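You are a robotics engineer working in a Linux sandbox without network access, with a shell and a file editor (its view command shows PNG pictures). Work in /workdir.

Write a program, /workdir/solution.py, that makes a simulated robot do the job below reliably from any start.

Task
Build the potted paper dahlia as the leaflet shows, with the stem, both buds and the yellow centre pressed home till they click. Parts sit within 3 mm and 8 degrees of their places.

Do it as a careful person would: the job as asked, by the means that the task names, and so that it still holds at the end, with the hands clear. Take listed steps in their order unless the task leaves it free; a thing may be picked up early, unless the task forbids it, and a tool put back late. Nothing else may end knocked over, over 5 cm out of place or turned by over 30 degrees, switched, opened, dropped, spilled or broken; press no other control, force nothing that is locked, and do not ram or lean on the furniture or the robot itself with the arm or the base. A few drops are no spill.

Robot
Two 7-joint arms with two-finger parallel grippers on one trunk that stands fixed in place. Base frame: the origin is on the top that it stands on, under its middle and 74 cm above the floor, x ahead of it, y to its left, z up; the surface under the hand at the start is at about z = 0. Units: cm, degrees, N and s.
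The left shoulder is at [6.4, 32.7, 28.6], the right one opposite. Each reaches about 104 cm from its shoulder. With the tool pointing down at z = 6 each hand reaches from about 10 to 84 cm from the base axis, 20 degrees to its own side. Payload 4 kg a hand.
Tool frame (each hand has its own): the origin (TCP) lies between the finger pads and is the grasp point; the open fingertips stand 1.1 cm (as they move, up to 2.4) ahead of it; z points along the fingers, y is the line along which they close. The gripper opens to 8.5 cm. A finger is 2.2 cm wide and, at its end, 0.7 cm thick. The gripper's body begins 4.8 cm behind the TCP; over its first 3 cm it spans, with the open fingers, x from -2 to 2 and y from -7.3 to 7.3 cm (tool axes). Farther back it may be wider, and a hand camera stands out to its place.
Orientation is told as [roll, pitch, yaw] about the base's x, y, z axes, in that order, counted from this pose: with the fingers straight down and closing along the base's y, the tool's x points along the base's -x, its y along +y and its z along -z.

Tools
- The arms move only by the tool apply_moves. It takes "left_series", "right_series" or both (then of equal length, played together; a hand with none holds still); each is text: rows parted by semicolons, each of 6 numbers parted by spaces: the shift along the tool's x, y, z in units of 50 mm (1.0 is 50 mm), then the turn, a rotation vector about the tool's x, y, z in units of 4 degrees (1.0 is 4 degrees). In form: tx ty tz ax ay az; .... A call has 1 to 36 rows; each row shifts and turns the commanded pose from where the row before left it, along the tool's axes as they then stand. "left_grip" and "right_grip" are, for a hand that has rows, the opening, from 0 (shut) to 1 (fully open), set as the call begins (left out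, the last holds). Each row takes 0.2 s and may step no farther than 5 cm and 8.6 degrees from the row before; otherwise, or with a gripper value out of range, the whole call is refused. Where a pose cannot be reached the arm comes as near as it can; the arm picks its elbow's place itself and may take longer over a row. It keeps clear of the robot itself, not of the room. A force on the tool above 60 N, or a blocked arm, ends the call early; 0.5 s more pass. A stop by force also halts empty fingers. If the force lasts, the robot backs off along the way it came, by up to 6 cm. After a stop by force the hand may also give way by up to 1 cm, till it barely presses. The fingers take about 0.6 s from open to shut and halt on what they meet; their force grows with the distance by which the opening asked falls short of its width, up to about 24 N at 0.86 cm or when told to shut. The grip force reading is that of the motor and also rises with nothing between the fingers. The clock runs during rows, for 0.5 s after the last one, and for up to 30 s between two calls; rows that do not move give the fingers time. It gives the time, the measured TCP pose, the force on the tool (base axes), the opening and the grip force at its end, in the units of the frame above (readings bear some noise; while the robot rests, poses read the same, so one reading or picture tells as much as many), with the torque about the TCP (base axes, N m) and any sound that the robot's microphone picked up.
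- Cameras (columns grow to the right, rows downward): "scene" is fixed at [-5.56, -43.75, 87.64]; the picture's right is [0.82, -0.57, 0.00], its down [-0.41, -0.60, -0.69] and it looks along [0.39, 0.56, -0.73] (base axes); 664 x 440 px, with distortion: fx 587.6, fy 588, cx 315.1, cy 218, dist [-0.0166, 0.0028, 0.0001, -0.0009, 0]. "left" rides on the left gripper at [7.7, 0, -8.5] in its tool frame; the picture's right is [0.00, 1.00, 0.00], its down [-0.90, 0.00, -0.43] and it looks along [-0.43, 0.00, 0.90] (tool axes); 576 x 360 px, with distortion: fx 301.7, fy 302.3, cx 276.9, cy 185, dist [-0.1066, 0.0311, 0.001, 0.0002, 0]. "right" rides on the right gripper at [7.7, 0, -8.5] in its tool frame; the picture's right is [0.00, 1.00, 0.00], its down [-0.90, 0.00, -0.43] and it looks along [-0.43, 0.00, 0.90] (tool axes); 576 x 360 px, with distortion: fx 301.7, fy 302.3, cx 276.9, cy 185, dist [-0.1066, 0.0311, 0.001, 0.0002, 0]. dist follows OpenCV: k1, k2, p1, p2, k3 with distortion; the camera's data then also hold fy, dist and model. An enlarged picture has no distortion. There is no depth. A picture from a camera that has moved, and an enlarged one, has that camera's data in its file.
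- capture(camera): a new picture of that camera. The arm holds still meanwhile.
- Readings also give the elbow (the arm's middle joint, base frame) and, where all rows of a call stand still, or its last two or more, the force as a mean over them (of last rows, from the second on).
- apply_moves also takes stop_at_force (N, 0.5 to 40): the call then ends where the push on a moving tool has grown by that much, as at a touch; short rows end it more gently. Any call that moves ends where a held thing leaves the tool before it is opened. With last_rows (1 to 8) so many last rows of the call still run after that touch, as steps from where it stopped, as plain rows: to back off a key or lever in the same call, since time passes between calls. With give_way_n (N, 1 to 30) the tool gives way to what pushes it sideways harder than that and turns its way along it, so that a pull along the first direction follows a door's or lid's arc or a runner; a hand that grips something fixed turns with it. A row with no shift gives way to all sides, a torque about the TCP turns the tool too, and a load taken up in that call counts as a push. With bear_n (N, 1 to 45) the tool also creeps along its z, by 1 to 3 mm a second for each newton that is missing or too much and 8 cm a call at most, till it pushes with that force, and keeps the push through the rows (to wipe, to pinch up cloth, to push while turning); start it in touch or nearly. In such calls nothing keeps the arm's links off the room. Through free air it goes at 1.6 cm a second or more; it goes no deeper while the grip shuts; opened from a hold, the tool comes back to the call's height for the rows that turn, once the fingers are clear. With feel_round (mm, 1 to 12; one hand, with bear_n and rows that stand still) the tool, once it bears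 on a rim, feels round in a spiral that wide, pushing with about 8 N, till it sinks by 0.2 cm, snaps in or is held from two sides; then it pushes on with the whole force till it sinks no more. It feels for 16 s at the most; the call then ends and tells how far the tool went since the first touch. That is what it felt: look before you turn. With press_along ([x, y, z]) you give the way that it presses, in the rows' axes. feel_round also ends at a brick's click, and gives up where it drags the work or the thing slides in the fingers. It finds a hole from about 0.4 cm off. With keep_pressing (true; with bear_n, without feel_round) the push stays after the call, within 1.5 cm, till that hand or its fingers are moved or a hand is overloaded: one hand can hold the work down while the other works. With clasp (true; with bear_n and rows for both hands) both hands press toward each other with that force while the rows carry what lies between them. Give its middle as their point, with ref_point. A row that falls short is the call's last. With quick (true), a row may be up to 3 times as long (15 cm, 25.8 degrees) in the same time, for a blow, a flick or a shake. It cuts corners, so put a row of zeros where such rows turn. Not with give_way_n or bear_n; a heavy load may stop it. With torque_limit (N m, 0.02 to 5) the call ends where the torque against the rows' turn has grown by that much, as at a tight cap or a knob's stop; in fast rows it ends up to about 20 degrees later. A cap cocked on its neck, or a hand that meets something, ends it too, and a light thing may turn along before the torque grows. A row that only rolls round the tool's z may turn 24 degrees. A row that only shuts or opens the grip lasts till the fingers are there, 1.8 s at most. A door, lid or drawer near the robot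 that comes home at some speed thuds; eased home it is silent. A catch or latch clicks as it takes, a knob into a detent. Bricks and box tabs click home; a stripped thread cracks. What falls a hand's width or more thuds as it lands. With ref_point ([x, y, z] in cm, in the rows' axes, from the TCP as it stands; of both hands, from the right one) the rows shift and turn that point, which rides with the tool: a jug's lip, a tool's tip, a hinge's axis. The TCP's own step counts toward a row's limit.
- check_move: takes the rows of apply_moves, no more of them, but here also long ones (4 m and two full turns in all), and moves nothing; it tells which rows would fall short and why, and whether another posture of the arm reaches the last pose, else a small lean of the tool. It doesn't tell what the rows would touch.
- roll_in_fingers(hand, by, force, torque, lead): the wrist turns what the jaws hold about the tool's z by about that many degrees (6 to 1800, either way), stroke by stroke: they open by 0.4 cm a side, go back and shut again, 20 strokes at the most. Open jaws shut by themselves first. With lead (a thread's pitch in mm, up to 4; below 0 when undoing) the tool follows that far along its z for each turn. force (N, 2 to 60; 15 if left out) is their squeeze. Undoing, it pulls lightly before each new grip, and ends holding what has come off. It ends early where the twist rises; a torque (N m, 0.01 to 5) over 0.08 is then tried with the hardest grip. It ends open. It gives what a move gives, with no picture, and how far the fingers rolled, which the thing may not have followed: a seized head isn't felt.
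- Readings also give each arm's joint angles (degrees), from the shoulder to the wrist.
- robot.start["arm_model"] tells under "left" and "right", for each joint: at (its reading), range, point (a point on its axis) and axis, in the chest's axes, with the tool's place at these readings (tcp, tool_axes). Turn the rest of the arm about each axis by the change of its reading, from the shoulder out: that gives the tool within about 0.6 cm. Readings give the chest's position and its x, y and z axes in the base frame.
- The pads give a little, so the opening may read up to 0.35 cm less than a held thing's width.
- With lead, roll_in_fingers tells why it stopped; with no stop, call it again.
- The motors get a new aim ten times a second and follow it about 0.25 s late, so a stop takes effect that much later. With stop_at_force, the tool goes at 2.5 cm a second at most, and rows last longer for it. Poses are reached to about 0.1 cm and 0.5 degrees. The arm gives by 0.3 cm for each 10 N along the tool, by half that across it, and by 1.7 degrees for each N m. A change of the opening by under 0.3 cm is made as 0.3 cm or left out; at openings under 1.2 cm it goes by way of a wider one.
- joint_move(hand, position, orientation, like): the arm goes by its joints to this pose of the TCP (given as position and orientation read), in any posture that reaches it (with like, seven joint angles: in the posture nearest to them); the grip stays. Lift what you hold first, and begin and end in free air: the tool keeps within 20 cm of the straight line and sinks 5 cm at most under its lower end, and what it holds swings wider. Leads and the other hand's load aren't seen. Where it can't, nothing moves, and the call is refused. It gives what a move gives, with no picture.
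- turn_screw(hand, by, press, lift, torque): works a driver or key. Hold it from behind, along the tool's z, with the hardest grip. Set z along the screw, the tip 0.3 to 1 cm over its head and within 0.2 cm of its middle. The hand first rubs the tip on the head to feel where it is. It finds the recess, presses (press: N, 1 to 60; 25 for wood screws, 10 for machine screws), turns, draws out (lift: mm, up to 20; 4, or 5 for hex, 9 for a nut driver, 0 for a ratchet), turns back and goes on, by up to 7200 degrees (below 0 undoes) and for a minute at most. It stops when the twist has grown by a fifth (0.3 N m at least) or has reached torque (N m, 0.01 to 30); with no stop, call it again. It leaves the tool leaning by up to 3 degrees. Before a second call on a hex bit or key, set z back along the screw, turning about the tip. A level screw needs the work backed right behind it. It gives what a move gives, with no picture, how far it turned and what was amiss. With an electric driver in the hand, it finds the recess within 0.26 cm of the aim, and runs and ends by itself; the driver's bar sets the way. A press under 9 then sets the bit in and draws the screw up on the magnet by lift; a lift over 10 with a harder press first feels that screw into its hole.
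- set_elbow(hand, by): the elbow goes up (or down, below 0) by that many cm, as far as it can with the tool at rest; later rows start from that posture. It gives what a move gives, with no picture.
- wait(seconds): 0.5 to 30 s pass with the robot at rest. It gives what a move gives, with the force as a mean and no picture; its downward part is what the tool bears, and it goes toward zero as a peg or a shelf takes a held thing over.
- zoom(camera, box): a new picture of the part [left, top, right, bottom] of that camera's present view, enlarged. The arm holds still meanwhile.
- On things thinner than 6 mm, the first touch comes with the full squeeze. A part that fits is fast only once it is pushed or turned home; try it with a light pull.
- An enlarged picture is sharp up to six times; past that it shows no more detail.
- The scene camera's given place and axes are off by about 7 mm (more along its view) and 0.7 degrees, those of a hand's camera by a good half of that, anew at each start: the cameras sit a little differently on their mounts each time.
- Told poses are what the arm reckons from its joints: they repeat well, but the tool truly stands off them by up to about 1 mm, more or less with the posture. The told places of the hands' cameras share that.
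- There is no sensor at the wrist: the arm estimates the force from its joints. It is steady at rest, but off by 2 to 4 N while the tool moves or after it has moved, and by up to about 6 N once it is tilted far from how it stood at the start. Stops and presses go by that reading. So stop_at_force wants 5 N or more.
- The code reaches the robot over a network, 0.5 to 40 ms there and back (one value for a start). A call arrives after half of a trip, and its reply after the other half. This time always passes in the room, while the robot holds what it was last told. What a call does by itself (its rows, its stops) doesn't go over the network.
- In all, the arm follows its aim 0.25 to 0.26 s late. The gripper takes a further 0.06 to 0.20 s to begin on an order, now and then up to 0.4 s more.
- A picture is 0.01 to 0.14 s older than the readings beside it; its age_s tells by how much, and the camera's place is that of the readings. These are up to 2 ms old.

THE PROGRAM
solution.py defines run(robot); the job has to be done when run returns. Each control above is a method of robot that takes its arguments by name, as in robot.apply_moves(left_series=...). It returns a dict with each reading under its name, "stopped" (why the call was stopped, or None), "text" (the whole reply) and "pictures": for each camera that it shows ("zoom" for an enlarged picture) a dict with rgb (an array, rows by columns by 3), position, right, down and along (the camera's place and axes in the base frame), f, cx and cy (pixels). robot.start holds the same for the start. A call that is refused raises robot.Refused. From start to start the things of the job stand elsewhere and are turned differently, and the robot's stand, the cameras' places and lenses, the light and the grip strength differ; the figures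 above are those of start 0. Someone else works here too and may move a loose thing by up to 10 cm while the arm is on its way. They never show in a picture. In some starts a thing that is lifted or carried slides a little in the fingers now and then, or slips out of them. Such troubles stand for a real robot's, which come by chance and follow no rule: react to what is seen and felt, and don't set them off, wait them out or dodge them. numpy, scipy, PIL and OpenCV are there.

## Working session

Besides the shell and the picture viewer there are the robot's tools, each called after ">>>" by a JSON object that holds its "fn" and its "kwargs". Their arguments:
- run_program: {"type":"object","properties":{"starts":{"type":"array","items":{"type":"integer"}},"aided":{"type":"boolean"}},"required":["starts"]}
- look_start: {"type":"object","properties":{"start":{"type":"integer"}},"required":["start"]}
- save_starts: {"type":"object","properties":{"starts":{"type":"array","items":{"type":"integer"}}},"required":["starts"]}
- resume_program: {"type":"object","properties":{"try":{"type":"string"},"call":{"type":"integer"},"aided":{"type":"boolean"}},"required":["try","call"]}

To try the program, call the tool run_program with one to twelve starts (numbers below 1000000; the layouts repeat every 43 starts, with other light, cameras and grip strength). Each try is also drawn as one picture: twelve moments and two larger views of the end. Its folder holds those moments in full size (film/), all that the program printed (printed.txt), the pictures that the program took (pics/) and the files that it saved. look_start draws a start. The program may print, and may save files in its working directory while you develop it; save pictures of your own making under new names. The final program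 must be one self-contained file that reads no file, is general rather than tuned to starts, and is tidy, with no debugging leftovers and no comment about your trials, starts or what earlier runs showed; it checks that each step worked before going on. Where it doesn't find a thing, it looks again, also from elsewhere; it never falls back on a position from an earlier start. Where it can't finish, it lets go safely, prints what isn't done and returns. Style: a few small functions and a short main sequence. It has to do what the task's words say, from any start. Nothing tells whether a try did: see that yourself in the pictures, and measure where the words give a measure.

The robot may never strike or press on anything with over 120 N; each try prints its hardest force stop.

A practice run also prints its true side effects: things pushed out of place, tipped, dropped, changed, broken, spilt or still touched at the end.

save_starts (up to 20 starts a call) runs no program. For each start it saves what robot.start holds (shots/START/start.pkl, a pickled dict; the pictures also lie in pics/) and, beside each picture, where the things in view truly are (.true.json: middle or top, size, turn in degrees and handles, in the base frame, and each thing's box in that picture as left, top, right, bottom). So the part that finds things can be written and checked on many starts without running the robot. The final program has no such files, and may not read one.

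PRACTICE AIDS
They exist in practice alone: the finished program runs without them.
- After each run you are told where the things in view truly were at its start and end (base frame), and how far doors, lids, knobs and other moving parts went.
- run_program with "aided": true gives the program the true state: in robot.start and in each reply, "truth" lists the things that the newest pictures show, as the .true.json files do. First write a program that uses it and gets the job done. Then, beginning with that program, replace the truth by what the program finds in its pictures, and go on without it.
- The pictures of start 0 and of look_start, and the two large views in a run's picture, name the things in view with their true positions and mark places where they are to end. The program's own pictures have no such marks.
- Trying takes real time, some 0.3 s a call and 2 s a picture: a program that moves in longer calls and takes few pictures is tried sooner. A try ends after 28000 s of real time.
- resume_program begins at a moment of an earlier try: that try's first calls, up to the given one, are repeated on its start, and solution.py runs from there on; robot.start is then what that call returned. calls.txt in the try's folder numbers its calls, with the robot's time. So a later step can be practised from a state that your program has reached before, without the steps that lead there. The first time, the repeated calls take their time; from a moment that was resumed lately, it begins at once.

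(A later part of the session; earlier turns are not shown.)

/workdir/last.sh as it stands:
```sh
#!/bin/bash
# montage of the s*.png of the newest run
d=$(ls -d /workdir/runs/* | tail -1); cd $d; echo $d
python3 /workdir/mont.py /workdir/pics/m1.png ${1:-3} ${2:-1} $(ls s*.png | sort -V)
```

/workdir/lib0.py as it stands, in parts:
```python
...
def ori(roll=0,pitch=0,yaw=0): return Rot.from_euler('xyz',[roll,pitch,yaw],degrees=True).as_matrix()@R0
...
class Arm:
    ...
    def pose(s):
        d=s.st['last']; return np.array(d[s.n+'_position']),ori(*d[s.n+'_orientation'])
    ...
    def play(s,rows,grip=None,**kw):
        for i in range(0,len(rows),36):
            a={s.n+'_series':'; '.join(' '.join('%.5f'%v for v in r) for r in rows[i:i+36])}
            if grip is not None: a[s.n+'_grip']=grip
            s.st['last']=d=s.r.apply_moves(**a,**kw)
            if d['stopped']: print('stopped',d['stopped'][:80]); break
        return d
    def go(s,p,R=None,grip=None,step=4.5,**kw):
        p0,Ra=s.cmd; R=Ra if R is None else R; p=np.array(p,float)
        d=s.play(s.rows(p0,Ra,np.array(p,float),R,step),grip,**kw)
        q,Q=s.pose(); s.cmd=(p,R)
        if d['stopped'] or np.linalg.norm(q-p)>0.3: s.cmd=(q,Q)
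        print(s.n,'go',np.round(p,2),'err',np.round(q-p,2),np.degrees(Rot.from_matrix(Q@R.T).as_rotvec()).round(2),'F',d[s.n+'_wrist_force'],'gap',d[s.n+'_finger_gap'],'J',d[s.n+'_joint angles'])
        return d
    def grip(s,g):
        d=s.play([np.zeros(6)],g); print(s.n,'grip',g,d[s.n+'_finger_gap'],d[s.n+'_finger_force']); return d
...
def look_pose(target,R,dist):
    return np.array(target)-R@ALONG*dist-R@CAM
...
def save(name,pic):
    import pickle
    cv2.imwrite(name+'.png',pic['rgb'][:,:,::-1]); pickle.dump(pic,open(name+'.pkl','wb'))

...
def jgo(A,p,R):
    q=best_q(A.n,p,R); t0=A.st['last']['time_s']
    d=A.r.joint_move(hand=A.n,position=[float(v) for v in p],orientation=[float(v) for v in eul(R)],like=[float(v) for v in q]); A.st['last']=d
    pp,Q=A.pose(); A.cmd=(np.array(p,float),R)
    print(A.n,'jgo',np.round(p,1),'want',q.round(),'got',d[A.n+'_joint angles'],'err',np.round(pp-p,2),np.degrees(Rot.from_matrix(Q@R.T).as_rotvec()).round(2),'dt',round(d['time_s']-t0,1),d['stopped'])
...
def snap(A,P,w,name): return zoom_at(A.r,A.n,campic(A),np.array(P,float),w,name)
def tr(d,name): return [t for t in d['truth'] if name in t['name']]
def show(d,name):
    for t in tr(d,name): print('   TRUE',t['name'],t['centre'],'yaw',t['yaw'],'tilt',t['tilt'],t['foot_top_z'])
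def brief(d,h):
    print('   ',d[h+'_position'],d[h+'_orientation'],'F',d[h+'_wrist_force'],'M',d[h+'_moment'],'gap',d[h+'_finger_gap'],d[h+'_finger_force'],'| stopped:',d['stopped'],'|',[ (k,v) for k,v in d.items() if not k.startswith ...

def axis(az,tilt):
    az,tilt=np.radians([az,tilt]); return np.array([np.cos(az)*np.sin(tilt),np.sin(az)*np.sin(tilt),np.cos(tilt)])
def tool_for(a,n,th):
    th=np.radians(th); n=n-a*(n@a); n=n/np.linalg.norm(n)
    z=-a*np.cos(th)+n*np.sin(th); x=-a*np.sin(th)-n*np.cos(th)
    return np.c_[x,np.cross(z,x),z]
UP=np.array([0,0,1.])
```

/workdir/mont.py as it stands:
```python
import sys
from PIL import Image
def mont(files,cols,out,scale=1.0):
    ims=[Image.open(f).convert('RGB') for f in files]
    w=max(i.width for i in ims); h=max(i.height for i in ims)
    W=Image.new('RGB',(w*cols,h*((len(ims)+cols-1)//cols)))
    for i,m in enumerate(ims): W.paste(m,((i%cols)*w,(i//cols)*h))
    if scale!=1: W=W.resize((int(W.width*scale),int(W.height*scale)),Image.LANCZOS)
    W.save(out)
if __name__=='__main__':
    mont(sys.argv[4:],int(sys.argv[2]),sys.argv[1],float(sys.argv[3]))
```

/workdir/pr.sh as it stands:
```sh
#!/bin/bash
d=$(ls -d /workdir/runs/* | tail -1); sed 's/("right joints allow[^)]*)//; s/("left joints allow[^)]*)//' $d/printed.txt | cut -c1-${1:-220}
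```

View /workdir/pics/m1.png

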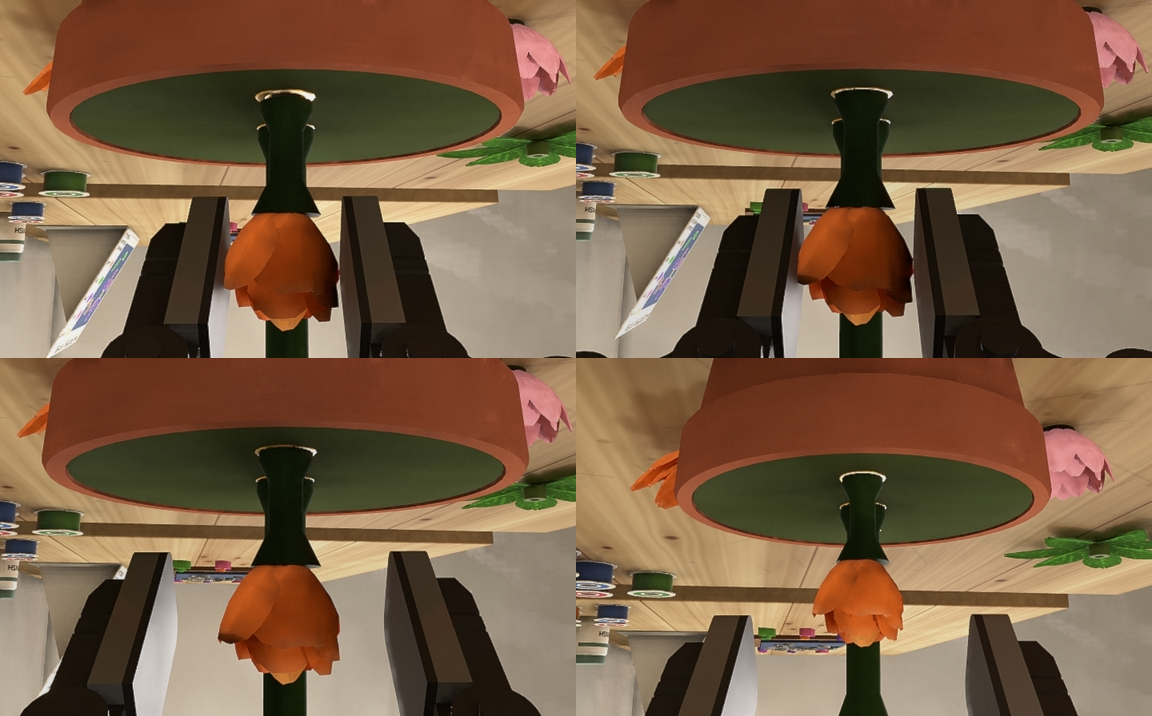

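```bash
cd /workdir; tail -2 runs/011_start0/calls.txt; cat > ex.py <<'E'
def ring(robot,A,B,name,c,az,th,az2,th2,gap,tag,dx=0.0,zmin=0.3):
    R=tool_for(UP,axis(az,90),th); c=np.array([c[0],c[1],0.])
    tip=np.array([0,0,2.35]); p=c-R@tip
    jgo(A,p+[0,0,28],R); A.go(p+[0,0,4.5],R,grip=gap/8.5)
    d=A.go(p+[0,0,zmin],R,stop_at_force=5); brief(d,A.n)
    h=A.pose()[0][2]-p[2]; print('tip height',h)
    if d['stopped']: h+=0.15; A.go(p+[0,0,h],R)
    d=snap(A,c+[0,0,1.5],250,tag+'0'); show(d,name)
    d=A.grip(0); brief(d,A.n)
    A.go(p+[0,0,28],R)
    d=snap(A,c+[0,0,29-h],250,tag+'1'); show(d,name)
    R=tool_for(UP,axis(az2,90),th2); top=np.array([41.1+dx,15.5,21.3]); p=top-R@tip+[0,0,h]
    jgo(A,p+[0,0,7],R); A.go(p+[0,0,.5],R)
    d=snap(A,top,250,tag+'2'); show(d,name)
    d=A.go(p-[0,0,4.0],R,stop_at_force=5); brief(d,A.n)
    d=snap(A,top-[0,0,2],250,tag+'3'); show(d,name)
    A.grip(gap/8.5)
    A.go(p+[0,0,7],R)
    d=snap(A,top-[0,0,2],300,tag+'4'); show(d,name); show(d,'pot')
def run(robot):
    st={'last':robot.start}
    L=Arm(robot,'left',st); A=Arm(robot,'right',st)
    A.go(A.cmd[0]+[0,0,20]); jgo(A,np.array([35,-30,36.]),ori(0,0,30))
    ring(robot,L,A,'leaf ring',(14.5,50.9),64.6+180,15,0,15,2.7,'s1',0.15)
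    jgo(L,np.array([30,45,36.]),ori(0,0,-30))
    ring(robot,A,L,'large',(25,-5.3),0,0,0,0,2.7,'s2',0.2)
    jgo(A,np.array([35,-30,36.]),ori(0,0,30))
    ring(robot,L,A,'medium',(45.7,30.7),45,0,45,0,2.7,'s3',0.0)
    ring(robot,L,A,'small',(29.4,26.1),45,0,45,0,6.5,'s4',0.0,zmin=1.0)
E
cat lib0.py ex.py > solution.py
```

```text
47 70.0 s apply_moves
48 70.0 s zoom
```

>>> {"fn": "resume_program", "kwargs": {"try": "runs/011_start0", "call": 48, "aided": true}}

```text
start 0: the program ran to its end; ended at 202 s after 67 calls; force stops 0; side effects: none; picture: runs/012_start0/film.png
truly, at the start (base frame, cm): plaster-filled pot middle [41.1, 15.5, 3.8], turned -81.0 degrees; leaf ring middle [14.5, 50.9, 0.7], turned 18.0 degrees; large petal ring middle [25.0, -5.3, 1.3], turned -87.0 degrees; medium petal ring middle [45.7, 30.7, 1.6], turned -83.0 degrees; small petal ring middle [29.4, 26.1, 1.6], turned 118.0 degrees; dahlia stem middle [48.8, -11.9, 8.6], turned -81.0 degrees; dahlia bud middle [17.6, 8.4, 0.8], turned -126.0 degrees; dahlia bud middle [41.4, -23.4, 0.8], turned -40.0 degrees; dahlia centre middle [53.3, 4.4, 1.0], turned -155.0 degrees; drilled block middle [48.8, -11.9, 1.4], turned -81.0 degrees; leaflet middle [68.5, 19.8, 13.3], turned -84.0 degrees; dye tub middle [74.0, -21.0, 2.7], turned -80.0 degrees; dye tub middle [72.0, -26.5, 2.7], turned -115.0 degrees
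truly, at the end (base frame, cm): plaster-filled pot middle [41.1, 15.5, 3.8], turned -81.0 degrees; leaf ring middle [14.7, 50.6, 0.7], turned 22.0 degrees; large petal ring middle [41.1, 15.4, 15.9], turned -94.0 degrees; medium petal ring middle [45.7, 30.7, 1.6], turned -82.0 degrees; small petal ring middle [41.1, 15.5, 17.5], turned 107.0 degrees; dahlia stem middle [41.1, 15.5, 13.3], turned -81.0 degrees; dahlia bud middle [17.6, 8.4, 0.8], turned -126.0 degrees; dahlia bud middle [41.6, 12.5, 8.8], turned -94.0 degrees; dahlia centre middle [53.3, 4.4, 1.0], turned -155.0 degrees; leaflet middle [68.5, 19.8, 13.3], turned -84.0 degrees; drilled block middle [48.8, -11.9, 1.4], turned -81.0 degrees
J [16.1, 21.1, -0.1, 141.9, 0.4, 17.1, 118.5]
left go [29.4  26.1   3.35] err [ 0.01  0.   -0.05] [-0.   -0.14 -0.1 ] F [-0.6, 0.3, 0.1] gap 6.48 J [16.0, 28.9, -0.2, 143.8, 1.0, 7.2, 117.9]
    [29.41, 26.1, 3.3] [-0.1, -0.1, 44.9] F [-0.6, 0.3, 0.1] M [-0.06, -0.12, 0.11] gap 6.48 0.1 | stopped: None | [('time_s', 191.5), ("left joints allow a turn about the tool's z of", [140.0, -360.0])]
tip height 0.9499999999999997
   TRUE small petal ring [29.4, 26.1, 1.6] yaw 118.0 tilt 0 [0.0, 3.2]
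left grip 0 4.47 20.7
    [29.37, 26.13, 3.38] [-0.1, -0.1, 44.9] F [-0.7, -0.1, 0.7] M [-0.02, -0.17, 0.08] gap 4.47 20.7 | stopped: None | [('time_s', 193.0), ("left joints allow a turn about the tool's z of", [140.0, -360.0])]
left go [29.4  26.1  30.35] err [-0.02 -0.03 -0.04] [-0.   -0.14 -0.1 ] F [-0.7, -0.9, 0.4] gap 4.47 J [13.1, -7.9, -2.7, 114.5, -0.3, 73.2, 119.4]
   TRUE small petal ring [29.4, 26.0, 28.5] yaw 118.0 tilt 1 [26.9, 30.2]
left jgo [41.1 15.5 31.6] want [ 26.  12.   0.  91.   0.  77. 109.] got [24.9, 11.9, -1.9, 91.3, 0.5, 76.7, 108.3] err [ 0.03 -0.05  0.  ] [ 0.07 -0.07 -0.1 ] dt 1.7 None
left go [41.1 15.5 25.1] err [-0.04  0.01  0.03] [-0.   -0.14 -0.1 ] F [-1.0, -0.2, -0.2] gap 4.47 J [24.4, 14.7, -2.5, 100.2, 0.8, 65.0, 108.0]
   TRUE small petal ring [41.0, 15.4, 23.3] yaw 115.0 tilt 0 [21.7, 24.9]
stopped stopped in row 1 (left hand): the force on the tool changed by as much as was as
left go [41.1 15.5 20.6] err [0.04 0.02 1.69] [ 0.07 -0.21 -0.1 ] F [1.4, 1.8, 0.3] gap 4.47 J [24.2, 16.6, -2.7, 103.4, 1.0, 60.0, 107.8]
    [41.14, 15.52, 22.29] [-0.1, -0.2, 44.9] F [1.4, 1.8, 0.3] M [-0.13, -0.14, -0.04] gap 4.47 20.0 | stopped: stopped in row 1 (left hand): the force on the tool changed by as much as was asked; the commanded pose now lies on the row's line, as far along as the tool got | [('time_s', 199.5), ("left joints allow a turn about the tool's z of", [140.0, -350.0]), ('stopped in row 1 (left hand)', "the force on the tool changed by as much as was asked; the commanded pose now lies on the row's line, as far along as the tool got")]
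   TRUE small petal ring [41.1, 15.4, 20.5] yaw 115.0 tilt 0 [18.9, 22.1]
left grip 0.7647058823529411 6.57 0.2
left go [41.1 15.5 31.6] err [-0.04  0.03  0.04] [-0.21  0.21 -0.1 ] F [0.9, -0.6, -2.5] gap 6.57 J [23.3, 11.9, -3.4, 91.3, 0.4, 76.9, 108.4]
   TRUE small petal ring [41.1, 15.5, 17.5] yaw 107.0 tilt 0 [15.9, 19.1]
   TRUE plaster-filled pot [41.1, 15.5, 3.8] yaw -81.0 tilt 0 [0.0, 7.5]
```

```bash
cd /workdir; ./last.sh 5 0.7; ./pr.sh 170
```

```text
/workdir/runs/012_start0
right go [42.45  7.37 33.7 ] err [-0.08 -0.02  0.06] [0. 0. 0.] F [-1.0, 0.7, 0.9] gap 4.23 J [22.8, 21.4, -0.1, 95.1, -56.3, 63.1, -76.7]
right jgo [ 35. -30.  36.] want [ -49.   -5.  -50.  100.   -4.   83. -151.] got [-46.5, -2.6, -48.7, 98.4, -2.2, 83.4, -151.9] err [-0.02  0.04 -0.02] [0.22 0.01 0.  ] dt
left jgo [14.8 51.4 30.3] want [-65.  -2.   0. 111.  -0.  86.  -0.] got [-48.2, -2.2, 16.4, 111.6, 0.3, 85.5, -0.3] err [-0.02 -0.02  0.01] [-0.12 -0.26  0.18] dt 3.6 Non
left go [14.76 51.45  6.77] err [-0.04 -0.05  0.01] [-0.14  0.17 -0.03] F [-0.6, 0.1, -0.6] gap 2.67 J [-53.1, 26.2, 15.1, 135.8, -10.1, 34.5, 12.2]
stopped stopped in row 1 (left hand): the force on the tool changed by as much as was as
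left go [14.76 51.45  2.57] err [-0.05  0.01  0.58] [ 0.13  0.04 -0.03] F [-1.7, -0.2, 0.5] gap 2.67 J [-55.9, 32.9, 12.0, 137.3, -13.4, 26.1, 15.1]
    [14.71, 51.46, 3.15] [-0.1, -14.9, -115.4] F [-1.7, -0.2, 0.5] M [-0.01, -0.3, 0.19] gap 2.67 0.1 | stopped: stopped in row 1 (left hand): the force on the tool chang
tip height 0.8800743082206894
left go [14.76 51.45  3.3 ] err [ 0.02 -0.03 -0.05] [ 0.04  0.09 -0.03] F [-1.8, -0.7, -0.7] gap 2.67 J [-55.6, 32.7, 12.1, 137.3, -13.4, 26.3, 14.9]
   TRUE leaf ring [14.5, 50.9, 0.6] yaw 18.0 tilt 0 [0.0, 1.3]
left grip 0 0.0 13.8
    [14.91, 51.51, 3.67] [0.0, -14.8, -115.4] F [0.1, -1.1, 7.8] M [-0.09, -0.17, 0.07] gap 0.0 13.8 | stopped: None | [('time_s', 86.0), ]
stopped stopped in row 3 (left hand): the held thing left the tool; the commanded pose i
left go [14.76 51.45 30.27] err [  0.02   0.04 -17.79] [ 0.27 -0.13  0.  ] F [-0.8, 0.2, -1.9] gap 0.0 J [-49.7, 16.1, 18.4, 132.4, -5.7, 47.1, 7.9]
   TRUE leaf ring [14.7, 50.6, 0.7] yaw 22.0 tilt 0 [0.0, 1.3]
left jgo [40.6 15.5 31.6] want [ 33.   2.   0. 104.   9.  61. 143.] got [25.8, 2.6, -7.7, 104.3, 9.7, 60.8, 142.9] err [-0.05 -0.04  0.02] [ 0.   0.  -0.2] dt 7.5 None
left go [40.64 15.5  25.1 ] err [-0.02  0.02 -0.01] [-0.  -0.  -0.1] F [-1.2, 0.1, 0.7] gap 0.0 J [32.6, 6.1, -0.4, 113.3, 10.8, 48.5, 140.8]
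   TRUE leaf ring [14.7, 50.6, 0.7] yaw 22.0 tilt 0 [0.0, 1.3]
stopped stopped in row 1 (left hand): the force on the tool changed by as much as was as
left go [40.64 15.5  20.6 ] err [0.03 0.01 3.03] [-0.  -0.  -0.1] F [-1.4, -0.3, 1.7] gap 0.0 J [32.5, 7.3, -0.6, 115.0, 11.4, 45.6, 140.0]
    [40.67, 15.51, 23.63] [0.0, -15.0, -0.1] F [-1.4, -0.3, 1.7] M [0.03, -0.01, -0.12] gap 0.0 13.7 | stopped: stopped in row 1 (left hand): the force on the tool change
   TRUE leaf ring [14.7, 50.6, 0.7] yaw 22.0 tilt 0 [0.0, 1.3]
left grip 0.31764705882352945 2.67 0.1
left go [40.64 15.5  31.6 ] err [-0.01  0.    0.01] [-0.1   0.   -0.13] F [0.0, 0.9, -0.7] gap 2.67 J [31.7, 2.4, -1.4, 104.5, 9.2, 60.7, 143.4]
   TRUE leaf ring [14.7, 50.6, 0.7] yaw 22.0 tilt 0 [0.0, 1.3]
   TRUE plaster-filled pot [41.1, 15.5, 3.8] yaw -81.0 tilt 0 [0.0, 7.5]
left jgo [30. 45. 36.] want [ -27.   -6.    0.  102.    0.   84. -123.] got [-25.1, -6.2, 1.6, 102.4, 0.1, 83.6, -123.1] err [-0.02 -0.01  0.02] [-0.05 -0.09 -0.2 ] dt 14
right jgo [25.  -5.3 30.4] want [ 56.   5.  -0. 102.  -0.  73. 124.] got [47.7, 5.1, -8.3, 102.0, 0.7, 73.0, 123.8] err [-0.02 -0.02  0.  ] [0.  0.1 0. ] dt 14.6 None
right go [25.   -5.3   6.85] err [-0.02  0.07 -0.06] [-0.1  0.1  0. ] F [0.0, -2.0, -0.1] gap 2.76 J [54.2, 27.8, -1.5, 125.5, 1.5, 26.8, 123.1]
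stopped stopped in row 1 (right hand): the force on the tool changed by as much as was a
right go [25.   -5.3   2.65] err [-0.01 -0.01  0.57] [0.  0.1 0. ] F [0.1, -1.8, 1.2] gap 2.76 J [54.1, 33.3, -1.6, 127.1, 2.5, 19.7, 122.2]
    [24.99, -5.31, 3.22] [0.0, 0.1, 0.0] F [0.1, -1.8, 1.2] M [0.17, 0.2, 0.02] gap 2.76 0.0 | stopped: stopped in row 1 (right hand): the force on the tool changed by as
tip height 0.8700000000000001
right go [25.   -5.3   3.37] err [ 0.   -0.04 -0.06] [0.  0.1 0. ] F [-0.1, -2.2, -0.4] gap 2.76 J [54.0, 33.1, -1.7, 127.1, 2.5, 19.8, 122.2]
   TRUE large petal ring [25.0, -5.3, 1.3] yaw -88.0 tilt 0 [0.0, 2.7]
right grip 0 1.8 23.7
    [25.0, -5.34, 3.31] [0.0, 0.1, 0.0] F [-0.1, -2.2, -0.4] M [0.35, 0.15, -0.04] gap 1.8 23.7 | stopped: None | [('time_s', 133.3), ]
right go [25.   -5.3  30.35] err [-0.05 -0.02  0.  ] [ 0.   0.1 -0.1] F [0.8, -0.5, -1.0] gap 1.8 J [51.5, 4.9, -4.1, 102.1, 0.3, 73.0, 124.3]
   TRUE large petal ring [24.9, -5.4, 28.4] yaw -88.0 tilt 0 [27.1, 29.8]
right jgo [41.3 15.5 31.7] want [ 54.  43.  -0.  41.  -0.  96. 126.] got [53.1, 43.2, -2.2, 40.9, 1.4, 96.1, 125.5] err [-0.    0.   -0.05] [0.  0.1 0. ] dt 3.4 None
right go [41.3  15.5  25.17] err [ 0.02 -0.01  0.04] [0.1 0.  0. ] F [0.7, -2.4, -0.2] gap 1.8 J [52.5, 43.1, -3.0, 52.8, 2.0, 84.0, 125.1]
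   TRUE large petal ring [41.3, 15.4, 23.3] yaw -88.0 tilt 0 [21.9, 24.7]
right go [41.3  15.5  20.67] err [-0.05 -0.04 -0.03] [ 0.1  0.2 -0. ] F [-1.4, -0.9, 2.9] gap 1.8 J [52.1, 44.4, -3.6, 58.8, 2.3, 77.0, 124.8]
    [41.25, 15.46, 20.64] [0.1, 0.2, 0.0] F [-1.4, -0.9, 2.9] M [0.26, 0.3, 0.19] gap 1.8 23.3 | stopped: None | [('time_s', 141.8), ]
   TRUE large petal ring [41.2, 15.4, 18.7] yaw -88.0 tilt 0 [17.3, 20.1]
right grip 0.31764705882352945 2.67 0.1
right go [41.3  15.5  31.67] err [ 0.03 -0.05 -0.03] [ 0.1  0.2 -0.1] F [-0.9, -1.5, 0.1] gap 2.67 J [52.9, 43.1, -2.1, 41.0, 1.2, 96.0, 125.6]
   TRUE large petal ring [41.1, 15.4, 15.9] yaw -94.0 tilt 0 [14.5, 17.2]
   TRUE plaster-filled pot [41.1, 15.5, 3.8] yaw -81.0 tilt 0 [0.0, 7.5]
right jgo [ 35. -30.  36.] want [ -49.   -5.  -50.  100.   -4.   83. -151.] got [-44.2, -2.4, -46.8, 98.2, -1.8, 83.4, -152.3] err [0.06 0.02 0.03] [0.09 0.05 0.1 ] dt 14
left jgo [45.7 30.7 30.4] want [  3.  13.   0.  92.   0.  75. 132.] got [0.6, 13.2, -3.4, 92.0, 1.0, 75.0, 130.5] err [0.02 0.   0.01] [0.14 0.14 0.3 ] dt 13.4 None
left go [45.7  30.7   6.85] err [-0.02  0.04 -0.04] [ 0.21  0.21 -0.1 ] F [-0.9, 0.5, 0.7] gap 2.67 J [3.0, 32.6, -0.2, 114.2, 0.5, 33.5, 131.5]
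stopped stopped in row 1 (left hand): the force on the tool changed by as much as was as
left go [45.7  30.7   2.65] err [0.04 0.01 0.86] [ 0.14  0.14 -0.2 ] F [0.4, -1.4, 0.1] gap 2.67 J [2.7, 36.8, -0.7, 115.4, 1.2, 27.9, 130.9]
    [45.74, 30.71, 3.51] [0.2, 0.0, 44.8] F [0.4, -1.4, 0.1] M [0.17, 0.14, -0.03] gap 2.67 0.1 | stopped: stopped in row 1 (left hand): the force on the tool changed by 
tip height 1.1599999999999997
left go [45.7  30.7   3.66] err [-0.06 -0.05 -0.01] [-0.14 -0.28  0.3 ] F [0.8, -0.8, -1.2] gap 2.67 J [2.4, 36.4, -0.9, 116.0, 0.9, 27.3, 130.8]
   TRUE medium petal ring [45.7, 30.7, 1.6] yaw -83.0 tilt 0 [0.0, 3.2]
left grip 0 0.0 19.7
    [45.69, 30.67, 3.79] [-0.3, -0.1, 45.3] F [-0.1, -1.1, 2.6] M [0.21, 0.02, -0.04] gap 0.0 19.7 | stopped: None | [('time_s', 177.8), ]
left go [45.7  30.7  30.35] err [-0.12  0.09 -0.02] [-0.14 -0.28  0.3 ] F [-0.1, 0.7, -1.0] gap 0.0 J [-0.4, 12.8, -4.1, 92.7, 0.8, 74.3, 130.8]
   TRUE medium petal ring [45.7, 30.7, 1.6] yaw -82.0 tilt 0 [0.0, 3.2]
left jgo [41.1 15.5 32. ] want [ 26.  12.   0.  91.   0.  77. 109.] got [25.1, 11.7, -1.7, 90.9, 0.5, 77.2, 108.1] err [-0.01 -0.08  0.01] [ 0.14 -0.14 -0.1 ] dt 1.9 None
left go [41.1  15.5  25.46] err [-0.03  0.06 -0.07] [ 0.14 -0.   -0.1 ] F [-1.7, -1.4, -0.3] gap 0.0 J [24.5, 14.6, -2.3, 99.8, 0.8, 65.7, 108.0]
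   TRUE medium petal ring [45.7, 30.7, 1.6] yaw -82.0 tilt 0 [0.0, 3.2]
stopped stopped in row 1 (left hand): the force on the tool changed by as much as was as
left go [41.1  15.5  20.96] err [0.   0.02 2.68] [ 0.07 -0.07 -0.1 ] F [0.2, -0.6, 2.0] gap 0.0 J [24.4, 15.7, -2.5, 101.9, 0.9, 62.4, 107.9]
    [41.1, 15.52, 23.64] [0.0, -0.1, 44.9] F [0.2, -0.6, 2.0] M [0.04, -0.03, 0.11] gap 0.0 19.6 | stopped: stopped in row 1 (left hand): the force on the tool changed by
   TRUE medium petal ring [45.7, 30.7, 1.6] yaw -82.0 tilt 0 [0.0, 3.2]
left grip 0.31764705882352945 2.67 0.0
left go [41.1  15.5  31.96] err [-0.01 -0.04 -0.01] [-0.07 -0.21 -0.1 ] F [-0.8, 0.1, -0.9] gap 2.67 J [23.9, 11.7, -3.1, 91.0, 0.7, 77.1, 108.0]
   TRUE medium petal ring [45.7, 30.7, 1.6] yaw -82.0 tilt 0 [0.0, 3.2]
   TRUE plaster-filled pot [41.1, 15.5, 3.8] yaw -81.0 tilt 0 [0.0, 7.5]
left jgo [29.4 26.1 30.4] want [ 16.  -8.   0. 114.   0.  73. 119.] got [16.8, -8.1, 0.6, 114.6, 0.1, 73.2, 118.9] err [-0.02  0.05 -0.01] [-0.07 -0.21 -0.1 ] dt 1.8 None
left go [29.4  26.1   6.85] err [-0.09  0.05  0.  ] [ 0.07  0.07 -0.1 ] F [-0.1, -0.7, 0.8] gap 6.48 J [16.1, 21.1, -0.1, 141.9, 0.4, 17.1, 118.5]
left go [29.4  26.1   3.35] err [ 0.01  0.   -0.05] [-0.   -0.14 -0.1 ] F [-0.6, 0.3, 0.1] gap 6.48 J [16.0, 28.9, -0.2, 143.8, 1.0, 7.2, 117.9]
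    [29.41, 26.1, 3.3] [-0.1, -0.1, 44.9] F [-0.6, 0.3, 0.1] M [-0.06, -0.12, 0.11] gap 6.48 0.1 | stopped: None | [('time_s', 191.5), ]
tip height 0.9499999999999997
   TRUE small petal ring [29.4, 26.1, 1.6] yaw 118.0 tilt 0 [0.0, 3.2]
left grip 0 4.47 20.7
    [29.37, 26.13, 3.38] [-0.1, -0.1, 44.9] F [-0.7, -0.1, 0.7] M [-0.02, -0.17, 0.08] gap 4.47 20.7 | stopped: None | [('time_s', 193.0), ]
left go [29.4  26.1  30.35] err [-0.02 -0.03 -0.04] [-0.   -0.14 -0.1 ] F [-0.7, -0.9, 0.4] gap 4.47 J [13.1, -7.9, -2.7, 114.5, -0.3, 73.2, 119.4]
   TRUE small petal ring [29.4, 26.0, 28.5] yaw 118.0 tilt 1 [26.9, 30.2]
left jgo [41.1 15.5 31.6] want [ 26.  12.   0.  91.   0.  77. 109.] got [24.9, 11.9, -1.9, 91.3, 0.5, 76.7, 108.3] err [ 0.03 -0.05  0.  ] [ 0.07 -0.07 -0.1 ] dt 1.7 None
left go [41.1 15.5 25.1] err [-0.04  0.01  0.03] [-0.   -0.14 -0.1 ] F [-1.0, -0.2, -0.2] gap 4.47 J [24.4, 14.7, -2.5, 100.2, 0.8, 65.0, 108.0]
   TRUE small petal ring [41.0, 15.4, 23.3] yaw 115.0 tilt 0 [21.7, 24.9]
stopped stopped in row 1 (left hand): the force on the tool changed by as much as was as
left go [41.1 15.5 20.6] err [0.04 0.02 1.69] [ 0.07 -0.21 -0.1 ] F [1.4, 1.8, 0.3] gap 4.47 J [24.2, 16.6, -2.7, 103.4, 1.0, 60.0, 107.8]
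    [41.14, 15.52, 22.29] [-0.1, -0.2, 44.9] F [1.4, 1.8, 0.3] M [-0.13, -0.14, -0.04] gap 4.47 20.0 | stopped: stopped in row 1 (left hand): the force on the tool change
   TRUE small petal ring [41.1, 15.4, 20.5] yaw 115.0 tilt 0 [18.9, 22.1]
left grip 0.7647058823529411 6.57 0.2
left go [41.1 15.5 31.6] err [-0.04  0.03  0.04] [-0.21  0.21 -0.1 ] F [0.9, -0.6, -2.5] gap 6.57 J [23.3, 11.9, -3.4, 91.3, 0.4, 76.9, 108.4]
   TRUE small petal ring [41.1, 15.5, 17.5] yaw 107.0 tilt 0 [15.9, 19.1]
   TRUE plaster-filled pot [41.1, 15.5, 3.8] yaw -81.0 tilt 0 [0.0, 7.5]
```

View /workdir/pics/m1.png

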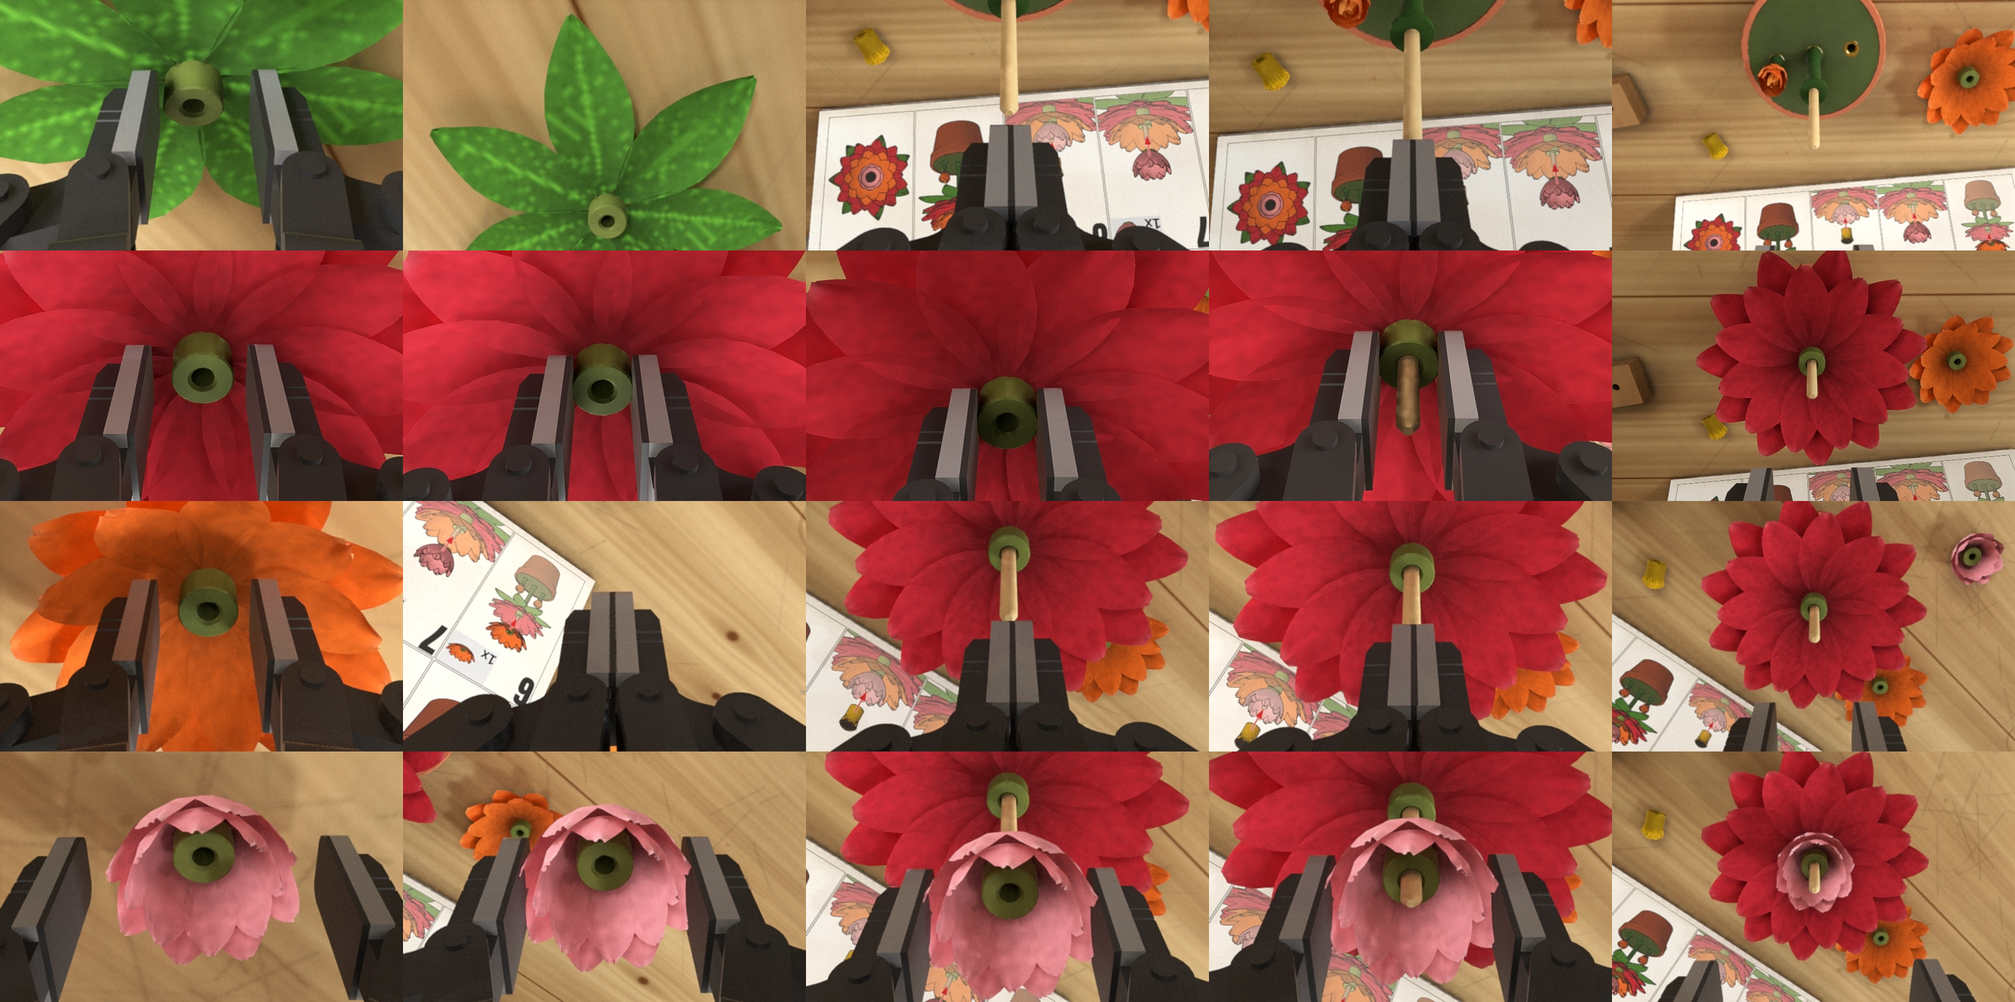

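```bash
cd /workdir; cat > ex.py <<'E'
Z=[np.zeros(6)]
def where(A,name):
    d=A.r.capture(camera=A.n); return tr(d,name)[0]
def trial(robot,A,name,az,th,gap,two,dx=0,dy=0):
    t=tr(A.st['last'],name)
    t=t[0] if t else where(A,name)
    R=tool_for(UP,axis(az,90),th); c=np.array([t['centre'][0],t['centre'][1],0.])+dx*axis(az,90)+dy*axis(az+90,90)
    tip=np.array([0,0,2.35]); p=c-R@tip
    A.go(p+[0,0,5],R,grip=gap/8.5); A.go(p+[0,0,2],R)
    d=A.go(p+[0,0,.1],R,stop_at_force=5); h=[A.pose()[0][2]-p[2]]
    down=[float(v) for v in R.T@-UP]
    d=A.play(Z*4,bear_n=4,press_along=down); h.append(A.pose()[0][2]-p[2])
    if two:
        A.grip(two/8.5); d=A.play(Z*5,bear_n=4,press_along=down); h.append(A.pose()[0][2]-p[2])
    d=A.grip(0); h.append(A.pose()[0][2]-p[2]); g=d[A.n+'_finger_gap']; F=d[A.n+'_wrist_force']
    A.cmd=A.pose(); q=A.cmd[0]
    d=A.go(q+[0,0,6],R); t2=tr(d,name)[0]
    print('RES',name,'az',az,'th',th,'gap',gap,two,'d',dx,dy,'h',np.round(h,2),'closed',g,F,'lifted',d[A.n+'_finger_gap'],t2['centre'],t2['tilt'],t2['foot_top_z'],'tip',(A.pose()[0]+R@tip).round(2))
    A.go(q+[0,0,1],R); A.go(q-[0,0,1],R,stop_at_force=5); A.grip(3/8.5); A.cmd=A.pose(); A.go(q+[0,0,6],R)
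def run(robot):
    st={'last':robot.start}
    L=Arm(robot,'left',st); A=Arm(robot,'right',st)
    L.go(L.cmd[0]+[0,0,5])
    R=tool_for(UP,axis(244,90),15); jgo(L,np.array([15,51,28.]),R); st['last']=robot.capture(camera='left')
    for az,th,gap,two in [(244,15,2.4,0),(244,10,2.4,0),(244,20,2.4,0),(230,15,2.4,0),(258,15,2.4,0),(244,25,2.4,0),(244,15,3.2,0)]:
        trial(robot,L,'leaf ring',az,th,gap,two)
    L.go(L.cmd[0]+[0,0,22]); jgo(L,np.array([45,30,28.]),tool_for(UP,axis(45,90),0)); st['last']=robot.capture(camera='left')
    for az,th,gap,two,dx,dy in [(45,0,2.2,0,0,0),(45,0,2.5,2.0,0,0),(30,0,2.2,0,0,0),(60,0,2.2,0,.15,0),(45,0,2.3,0,0,.12),(45,8,2.2,0,0,0),(45,14,2.2,0,0,0)]:
        trial(robot,L,'medium',az,th,gap,two,dx,dy)
E
cat lib0.py ex.py > solution.py
```

```text
(no output)
```

>>> {"fn": "resume_program", "kwargs": {"try": "runs/011_start0", "call": 48, "aided": true}}

```text
start 0: the program ran to its end; ended at 243 s after 148 calls; force stops 0; side effects: none; picture: runs/013_start0/film.png
truly, at the start (base frame, cm): plaster-filled pot middle [41.1, 15.5, 3.8], turned -81.0 degrees; leaf ring middle [14.5, 50.9, 0.7], turned 18.0 degrees; large petal ring middle [25.0, -5.3, 1.3], turned -87.0 degrees; medium petal ring middle [45.7, 30.7, 1.6], turned -83.0 degrees; small petal ring middle [29.4, 26.1, 1.6], turned 118.0 degrees; dahlia stem middle [48.8, -11.9, 8.6], turned -81.0 degrees; dahlia bud middle [17.6, 8.4, 0.8], turned -126.0 degrees; dahlia bud middle [41.4, -23.4, 0.8], turned -40.0 degrees; dahlia centre middle [53.3, 4.4, 1.0], turned -155.0 degrees; drilled block middle [48.8, -11.9, 1.4], turned -81.0 degrees; leaflet middle [68.5, 19.8, 13.3], turned -84.0 degrees; dye tub middle [74.0, -21.0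, 2.7], turned -80.0 degrees; dye tub middle [72.0, -26.5, 2.7], turned -115.0 degrees
truly, at the end (base frame, cm): plaster-filled pot middle [41.1, 15.5, 3.8], turned -81.0 degrees; leaf ring middle [15.8, 50.9, 0.7], turned 43.0 degrees; large petal ring middle [25.0, -5.3, 1.3], turned -87.0 degrees; medium petal ring middle [45.5, 30.3, 1.6], turned -80.0 degrees; small petal ring middle [29.4, 26.1, 1.6], turned 118.0 degrees; dahlia stem middle [41.1, 15.5, 13.3], turned -81.0 degrees; dahlia bud middle [17.6, 8.4, 0.8], turned -126.0 degrees; dahlia bud middle [41.6, 12.5, 8.8], turned -94.0 degrees; dahlia centre middle [53.3, 4.4, 1.0], turned -155.0 degrees; drilled block middle [48.8, -11.9, 1.4], turned -81.0 degrees; leaflet middle [68.5, 19.8, 13.3], turned -84.0 degrees; ribbon reel middle [63.5, 61.5, 1.1], turned -90.0 degrees; crepe fold middle [72.0, 60.0, 1.8], turned -89.0 degrees; crepe fold middle [72.0, 60.0, 0.6], turned -94.0 degrees; ribbon reel middle [61.5, 68.5, 1.1], turned -90.0 degrees; dye tub middle [74.0, -21.0, 2.7], turned -80.0 degrees
 1 (left hand): the force on the tool changed by as much as was as
left go [45.37 30.17  2.43] err [ 0.03 -0.01  1.06] [0.07 0.07 0.11] F [-2.2, 1.6, 1.0] gap 2.16 J [9.1, 35.3, 0.0, 121.0, 19.2, 20.2, 108.0]
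left grip 0 1.77 21.2
left go [45.36 30.23  9.46] err [-0.09 -0.07 -0.15] [0.28 0.42 0.17] F [0.1, 1.0, -0.2] gap 1.77 J [5.9, 27.5, -4.4, 118.4, 17.1, 31.2, 110.7]
RES medium az 45 th 8 gap 2.2 0 d 0 0 h [1.16 1.12 1.13] closed 1.77 [-0.9, 0.9, 2.5] lifted 1.77 [45.4, 30.2, 7.5] 3 [5.5, 9.5] tip [45.5  30.39  6.98]
left go [45.36 30.23  4.46] err [-0.07 -0.11 -0.15] [0.28 0.42 0.17] F [0.4, -0.1, 0.9] gap 1.77 J [8.2, 34.2, -1.4, 120.6, 20.2, 22.2, 107.0]
stopped stopped in row 1 (left hand): the force on the tool changed by as much as was as
left go [45.36 30.23  2.46] err [-0.03 -0.02  0.92] [0.28 0.42 0.17] F [1.2, 0.3, 1.2] gap 1.77 J [8.5, 35.5, -0.8, 120.9, 20.9, 20.6, 106.3]
left grip 0.35294117647058826 2.97 0.0
left go [45.36 30.23  9.46] err [-0.08 -0.04 -0.12] [ 0.07 -0.21 -0.01] F [-0.4, 0.5, 0.0] gap 2.97 J [4.8, 27.2, -5.7, 119.0, 18.4, 30.3, 109.6]
left go [45.1  29.9   7.28] err [-0.09 -0.03 -0.14] [-0.14  0.   -0.02] F [-0.8, 0.7, 0.5] gap 2.16 J [18.4, 29.3, 6.2, 124.2, 25.1, 21.0, 98.8]
left go [45.1  29.9   4.28] err [-0.14  0.02 -0.13] [-0.07  0.07  0.  ] F [-0.4, -1.1, 0.1] gap 2.16 J [20.3, 33.8, 8.9, 125.4, 27.0, 15.3, 96.1]
stopped stopped in row 1 (left hand): the force on the tool changed by as much as was as
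left go [45.1  29.9   2.38] err [-0.05 -0.09  1.17] [-0.14  0.   -0.02] F [0.8, -0.2, 2.4] gap 2.16 J [20.6, 34.8, 9.3, 125.5, 27.4, 14.1, 95.4]
left grip 0 1.77 21.5
left go [45.04 29.89  9.43] err [-0.05 -0.02  0.02] [ 0.28 -0.14 -0.08] F [-0.8, -1.5, -1.8] gap 1.77 J [16.6, 26.0, 3.4, 123.0, 25.3, 25.8, 99.0]
RES medium az 45 th 14 gap 2.2 0 d 0 0 h [1.27 1.21 1.15] closed 1.77 [1.5, 0.4, 3.0] lifted 1.77 [45.3, 30.1, 7.7] 10 [4.9, 10.5] tip [45.39 30.27  7.17]
left go [45.04 29.89  4.43] err [-0.06 -0.02 -0.03] [ 0.21 -0.21 -0.1 ] F [-0.7, 0.3, -0.3] gap 1.77 J [20.1, 33.5, 8.2, 125.4, 29.4, 15.8, 93.5]
stopped stopped in row 1 (left hand): the force on the tool changed by as much as was as
left go [45.04 29.89  2.43] err [-0.03  0.    1.02] [ 0.21 -0.21 -0.1 ] F [-1.3, 0.6, 1.5] gap 1.77 J [20.7, 35.0, 9.1, 125.6, 30.0, 14.0, 92.7]
left grip 0.35294117647058826 2.97 0.0
left go [45.04 29.89  9.43] err [ 0.03 -0.03 -0.04] [ 0.07  0.21 -0.15] F [-0.1, -0.7, -0.8] gap 3.0 J [14.8, 26.3, 1.4, 122.5, 26.2, 26.4, 98.5]
```

```bash
cd /workdir; ./pr.sh 250 | grep -E 'RES|Error|left the'
```

```text
RES leaf ring az 244 th 15 gap 2.4 0 d 0 0 h [0.89 0.88 0.87] closed 1.8 [0.3, 0.9, 4.2] lifted 1.8 [14.8, 50.9, 6.6] 6 [4.8, 8.4] tip [14.47 50.88  6.8 ]
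RES leaf ring az 244 th 10 gap 2.4 0 d 0 0 h [0.79 0.78 0.78] closed 1.77 [-1.8, -0.1, 1.6] lifted 1.77 [15.1, 51.0, 6.7] 5 [5.1, 8.3] tip [14.81 50.87  6.78]
RES leaf ring az 244 th 20 gap 2.4 0 d 0 0 h [0.93 0.92 0.92] closed 1.68 [-0.8, -0.8, 4.8] lifted 1.68 [15.2, 51.1, 6.6] 7 [4.7, 8.5] tip [14.98 50.94  6.87]
RES leaf ring az 230 th 15 gap 2.4 0 d 0 0 h [0.89 0.87 0.86] closed 1.77 [-0.9, 1.5, 2.9] lifted 1.77 [15.3, 51.0, 6.6] 8 [4.6, 8.5] tip [15.12 50.89  6.72]
RES leaf ring az 258 th 15 gap 2.4 0 d 0 0 h [0.85 0.85 0.83] closed 1.77 [0.6, 0.9, 3.9] lifted 1.77 [15.5, 51.0, 6.6] 8 [4.4, 8.9] tip [15.31 50.93  6.79]
RES leaf ring az 244 th 25 gap 2.4 0 d 0 0 h [1.04 1.03 1.02] closed 1.68 [-0.8, 1.4, 3.8] lifted 1.68 [15.7, 51.0, 6.6] 5 [5.0, 8.2] tip [15.48 50.97  6.95]
RES leaf ring az 244 th 15 gap 3.2 0 d 0 0 h [0.87 0.88 0.91] closed 1.68 [0.3, -1.4, 1.0] lifted 1.68 [15.8, 51.0, 6.6] 4 [5.1, 8.2] tip [15.67 50.99  6.84]
RES medium az 45 th 0 gap 2.2 0 d 0 0 h [1.07 1.04 1.04] closed 1.77 [-2.1, 0.5, 4.2] lifted 1.77 [45.8, 30.6, 7.4] 0 [5.8, 9.0] tip [45.72 30.7   6.88]
RES medium az 45 th 0 gap 2.5 2.0 d 0 0 h [1.12 1.1  1.01 1.03] closed 1.77 [0.7, 0.8, 2.7] lifted 1.77 [45.8, 30.5, 7.5] 0 [5.9, 9.1] tip [45.79 30.6   6.92]
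RES medium az 30 th 0 gap 2.2 0 d 0 0 h [1.06 1.04 1.02] closed 1.68 [0.6, 0.1, 2.8] lifted 1.68 [45.8, 30.4, 7.6] 1 [5.9, 9.2] tip [45.79 30.52  6.99]
RES medium az 60 th 0 gap 2.2 0 d 0.15 0 h [1.06 1.03 1.04] closed 1.77 [-1.3, 0.4, 4.8] lifted 1.77 [45.8, 30.4, 7.4] 0 [5.9, 9.0] tip [45.75 30.54  6.89]
RES medium az 45 th 0 gap 2.3 0 d 0 0.12 h [1.06 1.03 1.02] closed 1.77 [0.7, -1.9, 4.2] lifted 1.77 [45.7, 30.4, 7.5] 0 [5.9, 9.1] tip [45.63 30.49  6.95]
RES medium az 45 th 8 gap 2.2 0 d 0 0 h [1.16 1.12 1.13] closed 1.77 [-0.9, 0.9, 2.5] lifted 1.77 [45.4, 30.2, 7.5] 3 [5.5, 9.5] tip [45.5  30.39  6.98]
RES medium az 45 th 14 gap 2.2 0 d 0 0 h [1.27 1.21 1.15] closed 1.77 [1.5, 0.4, 3.0] lifted 1.77 [45.3, 30.1, 7.7] 10 [4.9, 10.5] tip [45.39 30.27  7.17]
```

```bash
cd /workdir; cat > ex.py <<'E'
Z=[np.zeros(6)]
def ring(robot,A,name,c,az,th,az2,th2,gap,zmin=0.1):
    R=tool_for(UP,axis(az,90),th); c=np.array([c[0],c[1],0.])
    tip=np.array([0,0,2.35]); p=c-R@tip
    jgo(A,p+[0,0,28],R); A.go(p+[0,0,3.5],R,grip=gap/8.5)
    d=A.go(p+[0,0,zmin],R,stop_at_force=5)
    if d['stopped']: A.play(Z*4,bear_n=4,press_along=[float(v) for v in R.T@-UP])
    h=A.pose()[0][2]-p[2]
    d=A.grip(0); A.cmd=A.pose()
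    A.go(p+[0,0,28],R); A.go(p+[0,0,28],R)
    R=tool_for(UP,axis(az2,90),th2); top=np.array([41.1,15.5,21.3]); p=top-R@tip+[0,0,h]
    jgo(A,p+[0,0,7],R); A.go(p+[0,0,.5],R)
    d=robot.capture(camera=A.n); show(d,name); save('s_'+name[:2],d['pictures'][A.n]); t=tr(d,name)[0]
    p=p+[41.1-t['centre'][0],15.5-t['centre'][1],0]; A.go(p+[0,0,.5],R)
    d=A.go(p-[0,0,2.0],R,stop_at_force=5); brief(d,A.n); show(d,name)
    A.grip(gap/8.5+.05)
    d=A.go(p+[0,0,7],R); show(d,name)
def run(robot):
    st={'last':robot.start}
    L=Arm(robot,'left',st); A=Arm(robot,'right',st)
    A.go(A.cmd[0]+[0,0,20]); jgo(A,np.array([40,-20,36.]),ori(0,0,0))
    ring(robot,L,'leaf ring',(14.5,50.9),64.6+180,12,0,7,2.4)
    jgo(L,np.array([35,40,36.]),ori(0,0,30))
    ring(robot,A,'large',(25,-5.3),0,0,0,0,2.3)
    jgo(A,np.array([40,-20,36.]),ori(0,0,0))
    ring(robot,L,'medium',(45.7,30.7),45,0,45,0,2.3)
    ring(robot,L,'small',(29.4,26.1),45,0,45,0,6.0,zmin=1.6)
    R=ori(0,-55,-90); jgo(L,look_pose([40,-20,48],R,52),R)
    d=robot.capture(camera='left'); save('g0',d['pictures']['left']); print(A.pose())
    A.go([40,-20,36.],ori(0,0,-90),grip=1)
    d=robot.capture(camera='left'); save('g1',d['pictures']['left']); print(A.pose())
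    A.grip(0.25)
    d=robot.capture(camera='left'); save('g2',d['pictures']['left']); print(A.pose())
E
cat lib0.py ex.py > solution.py
```

```text
(no output)
```

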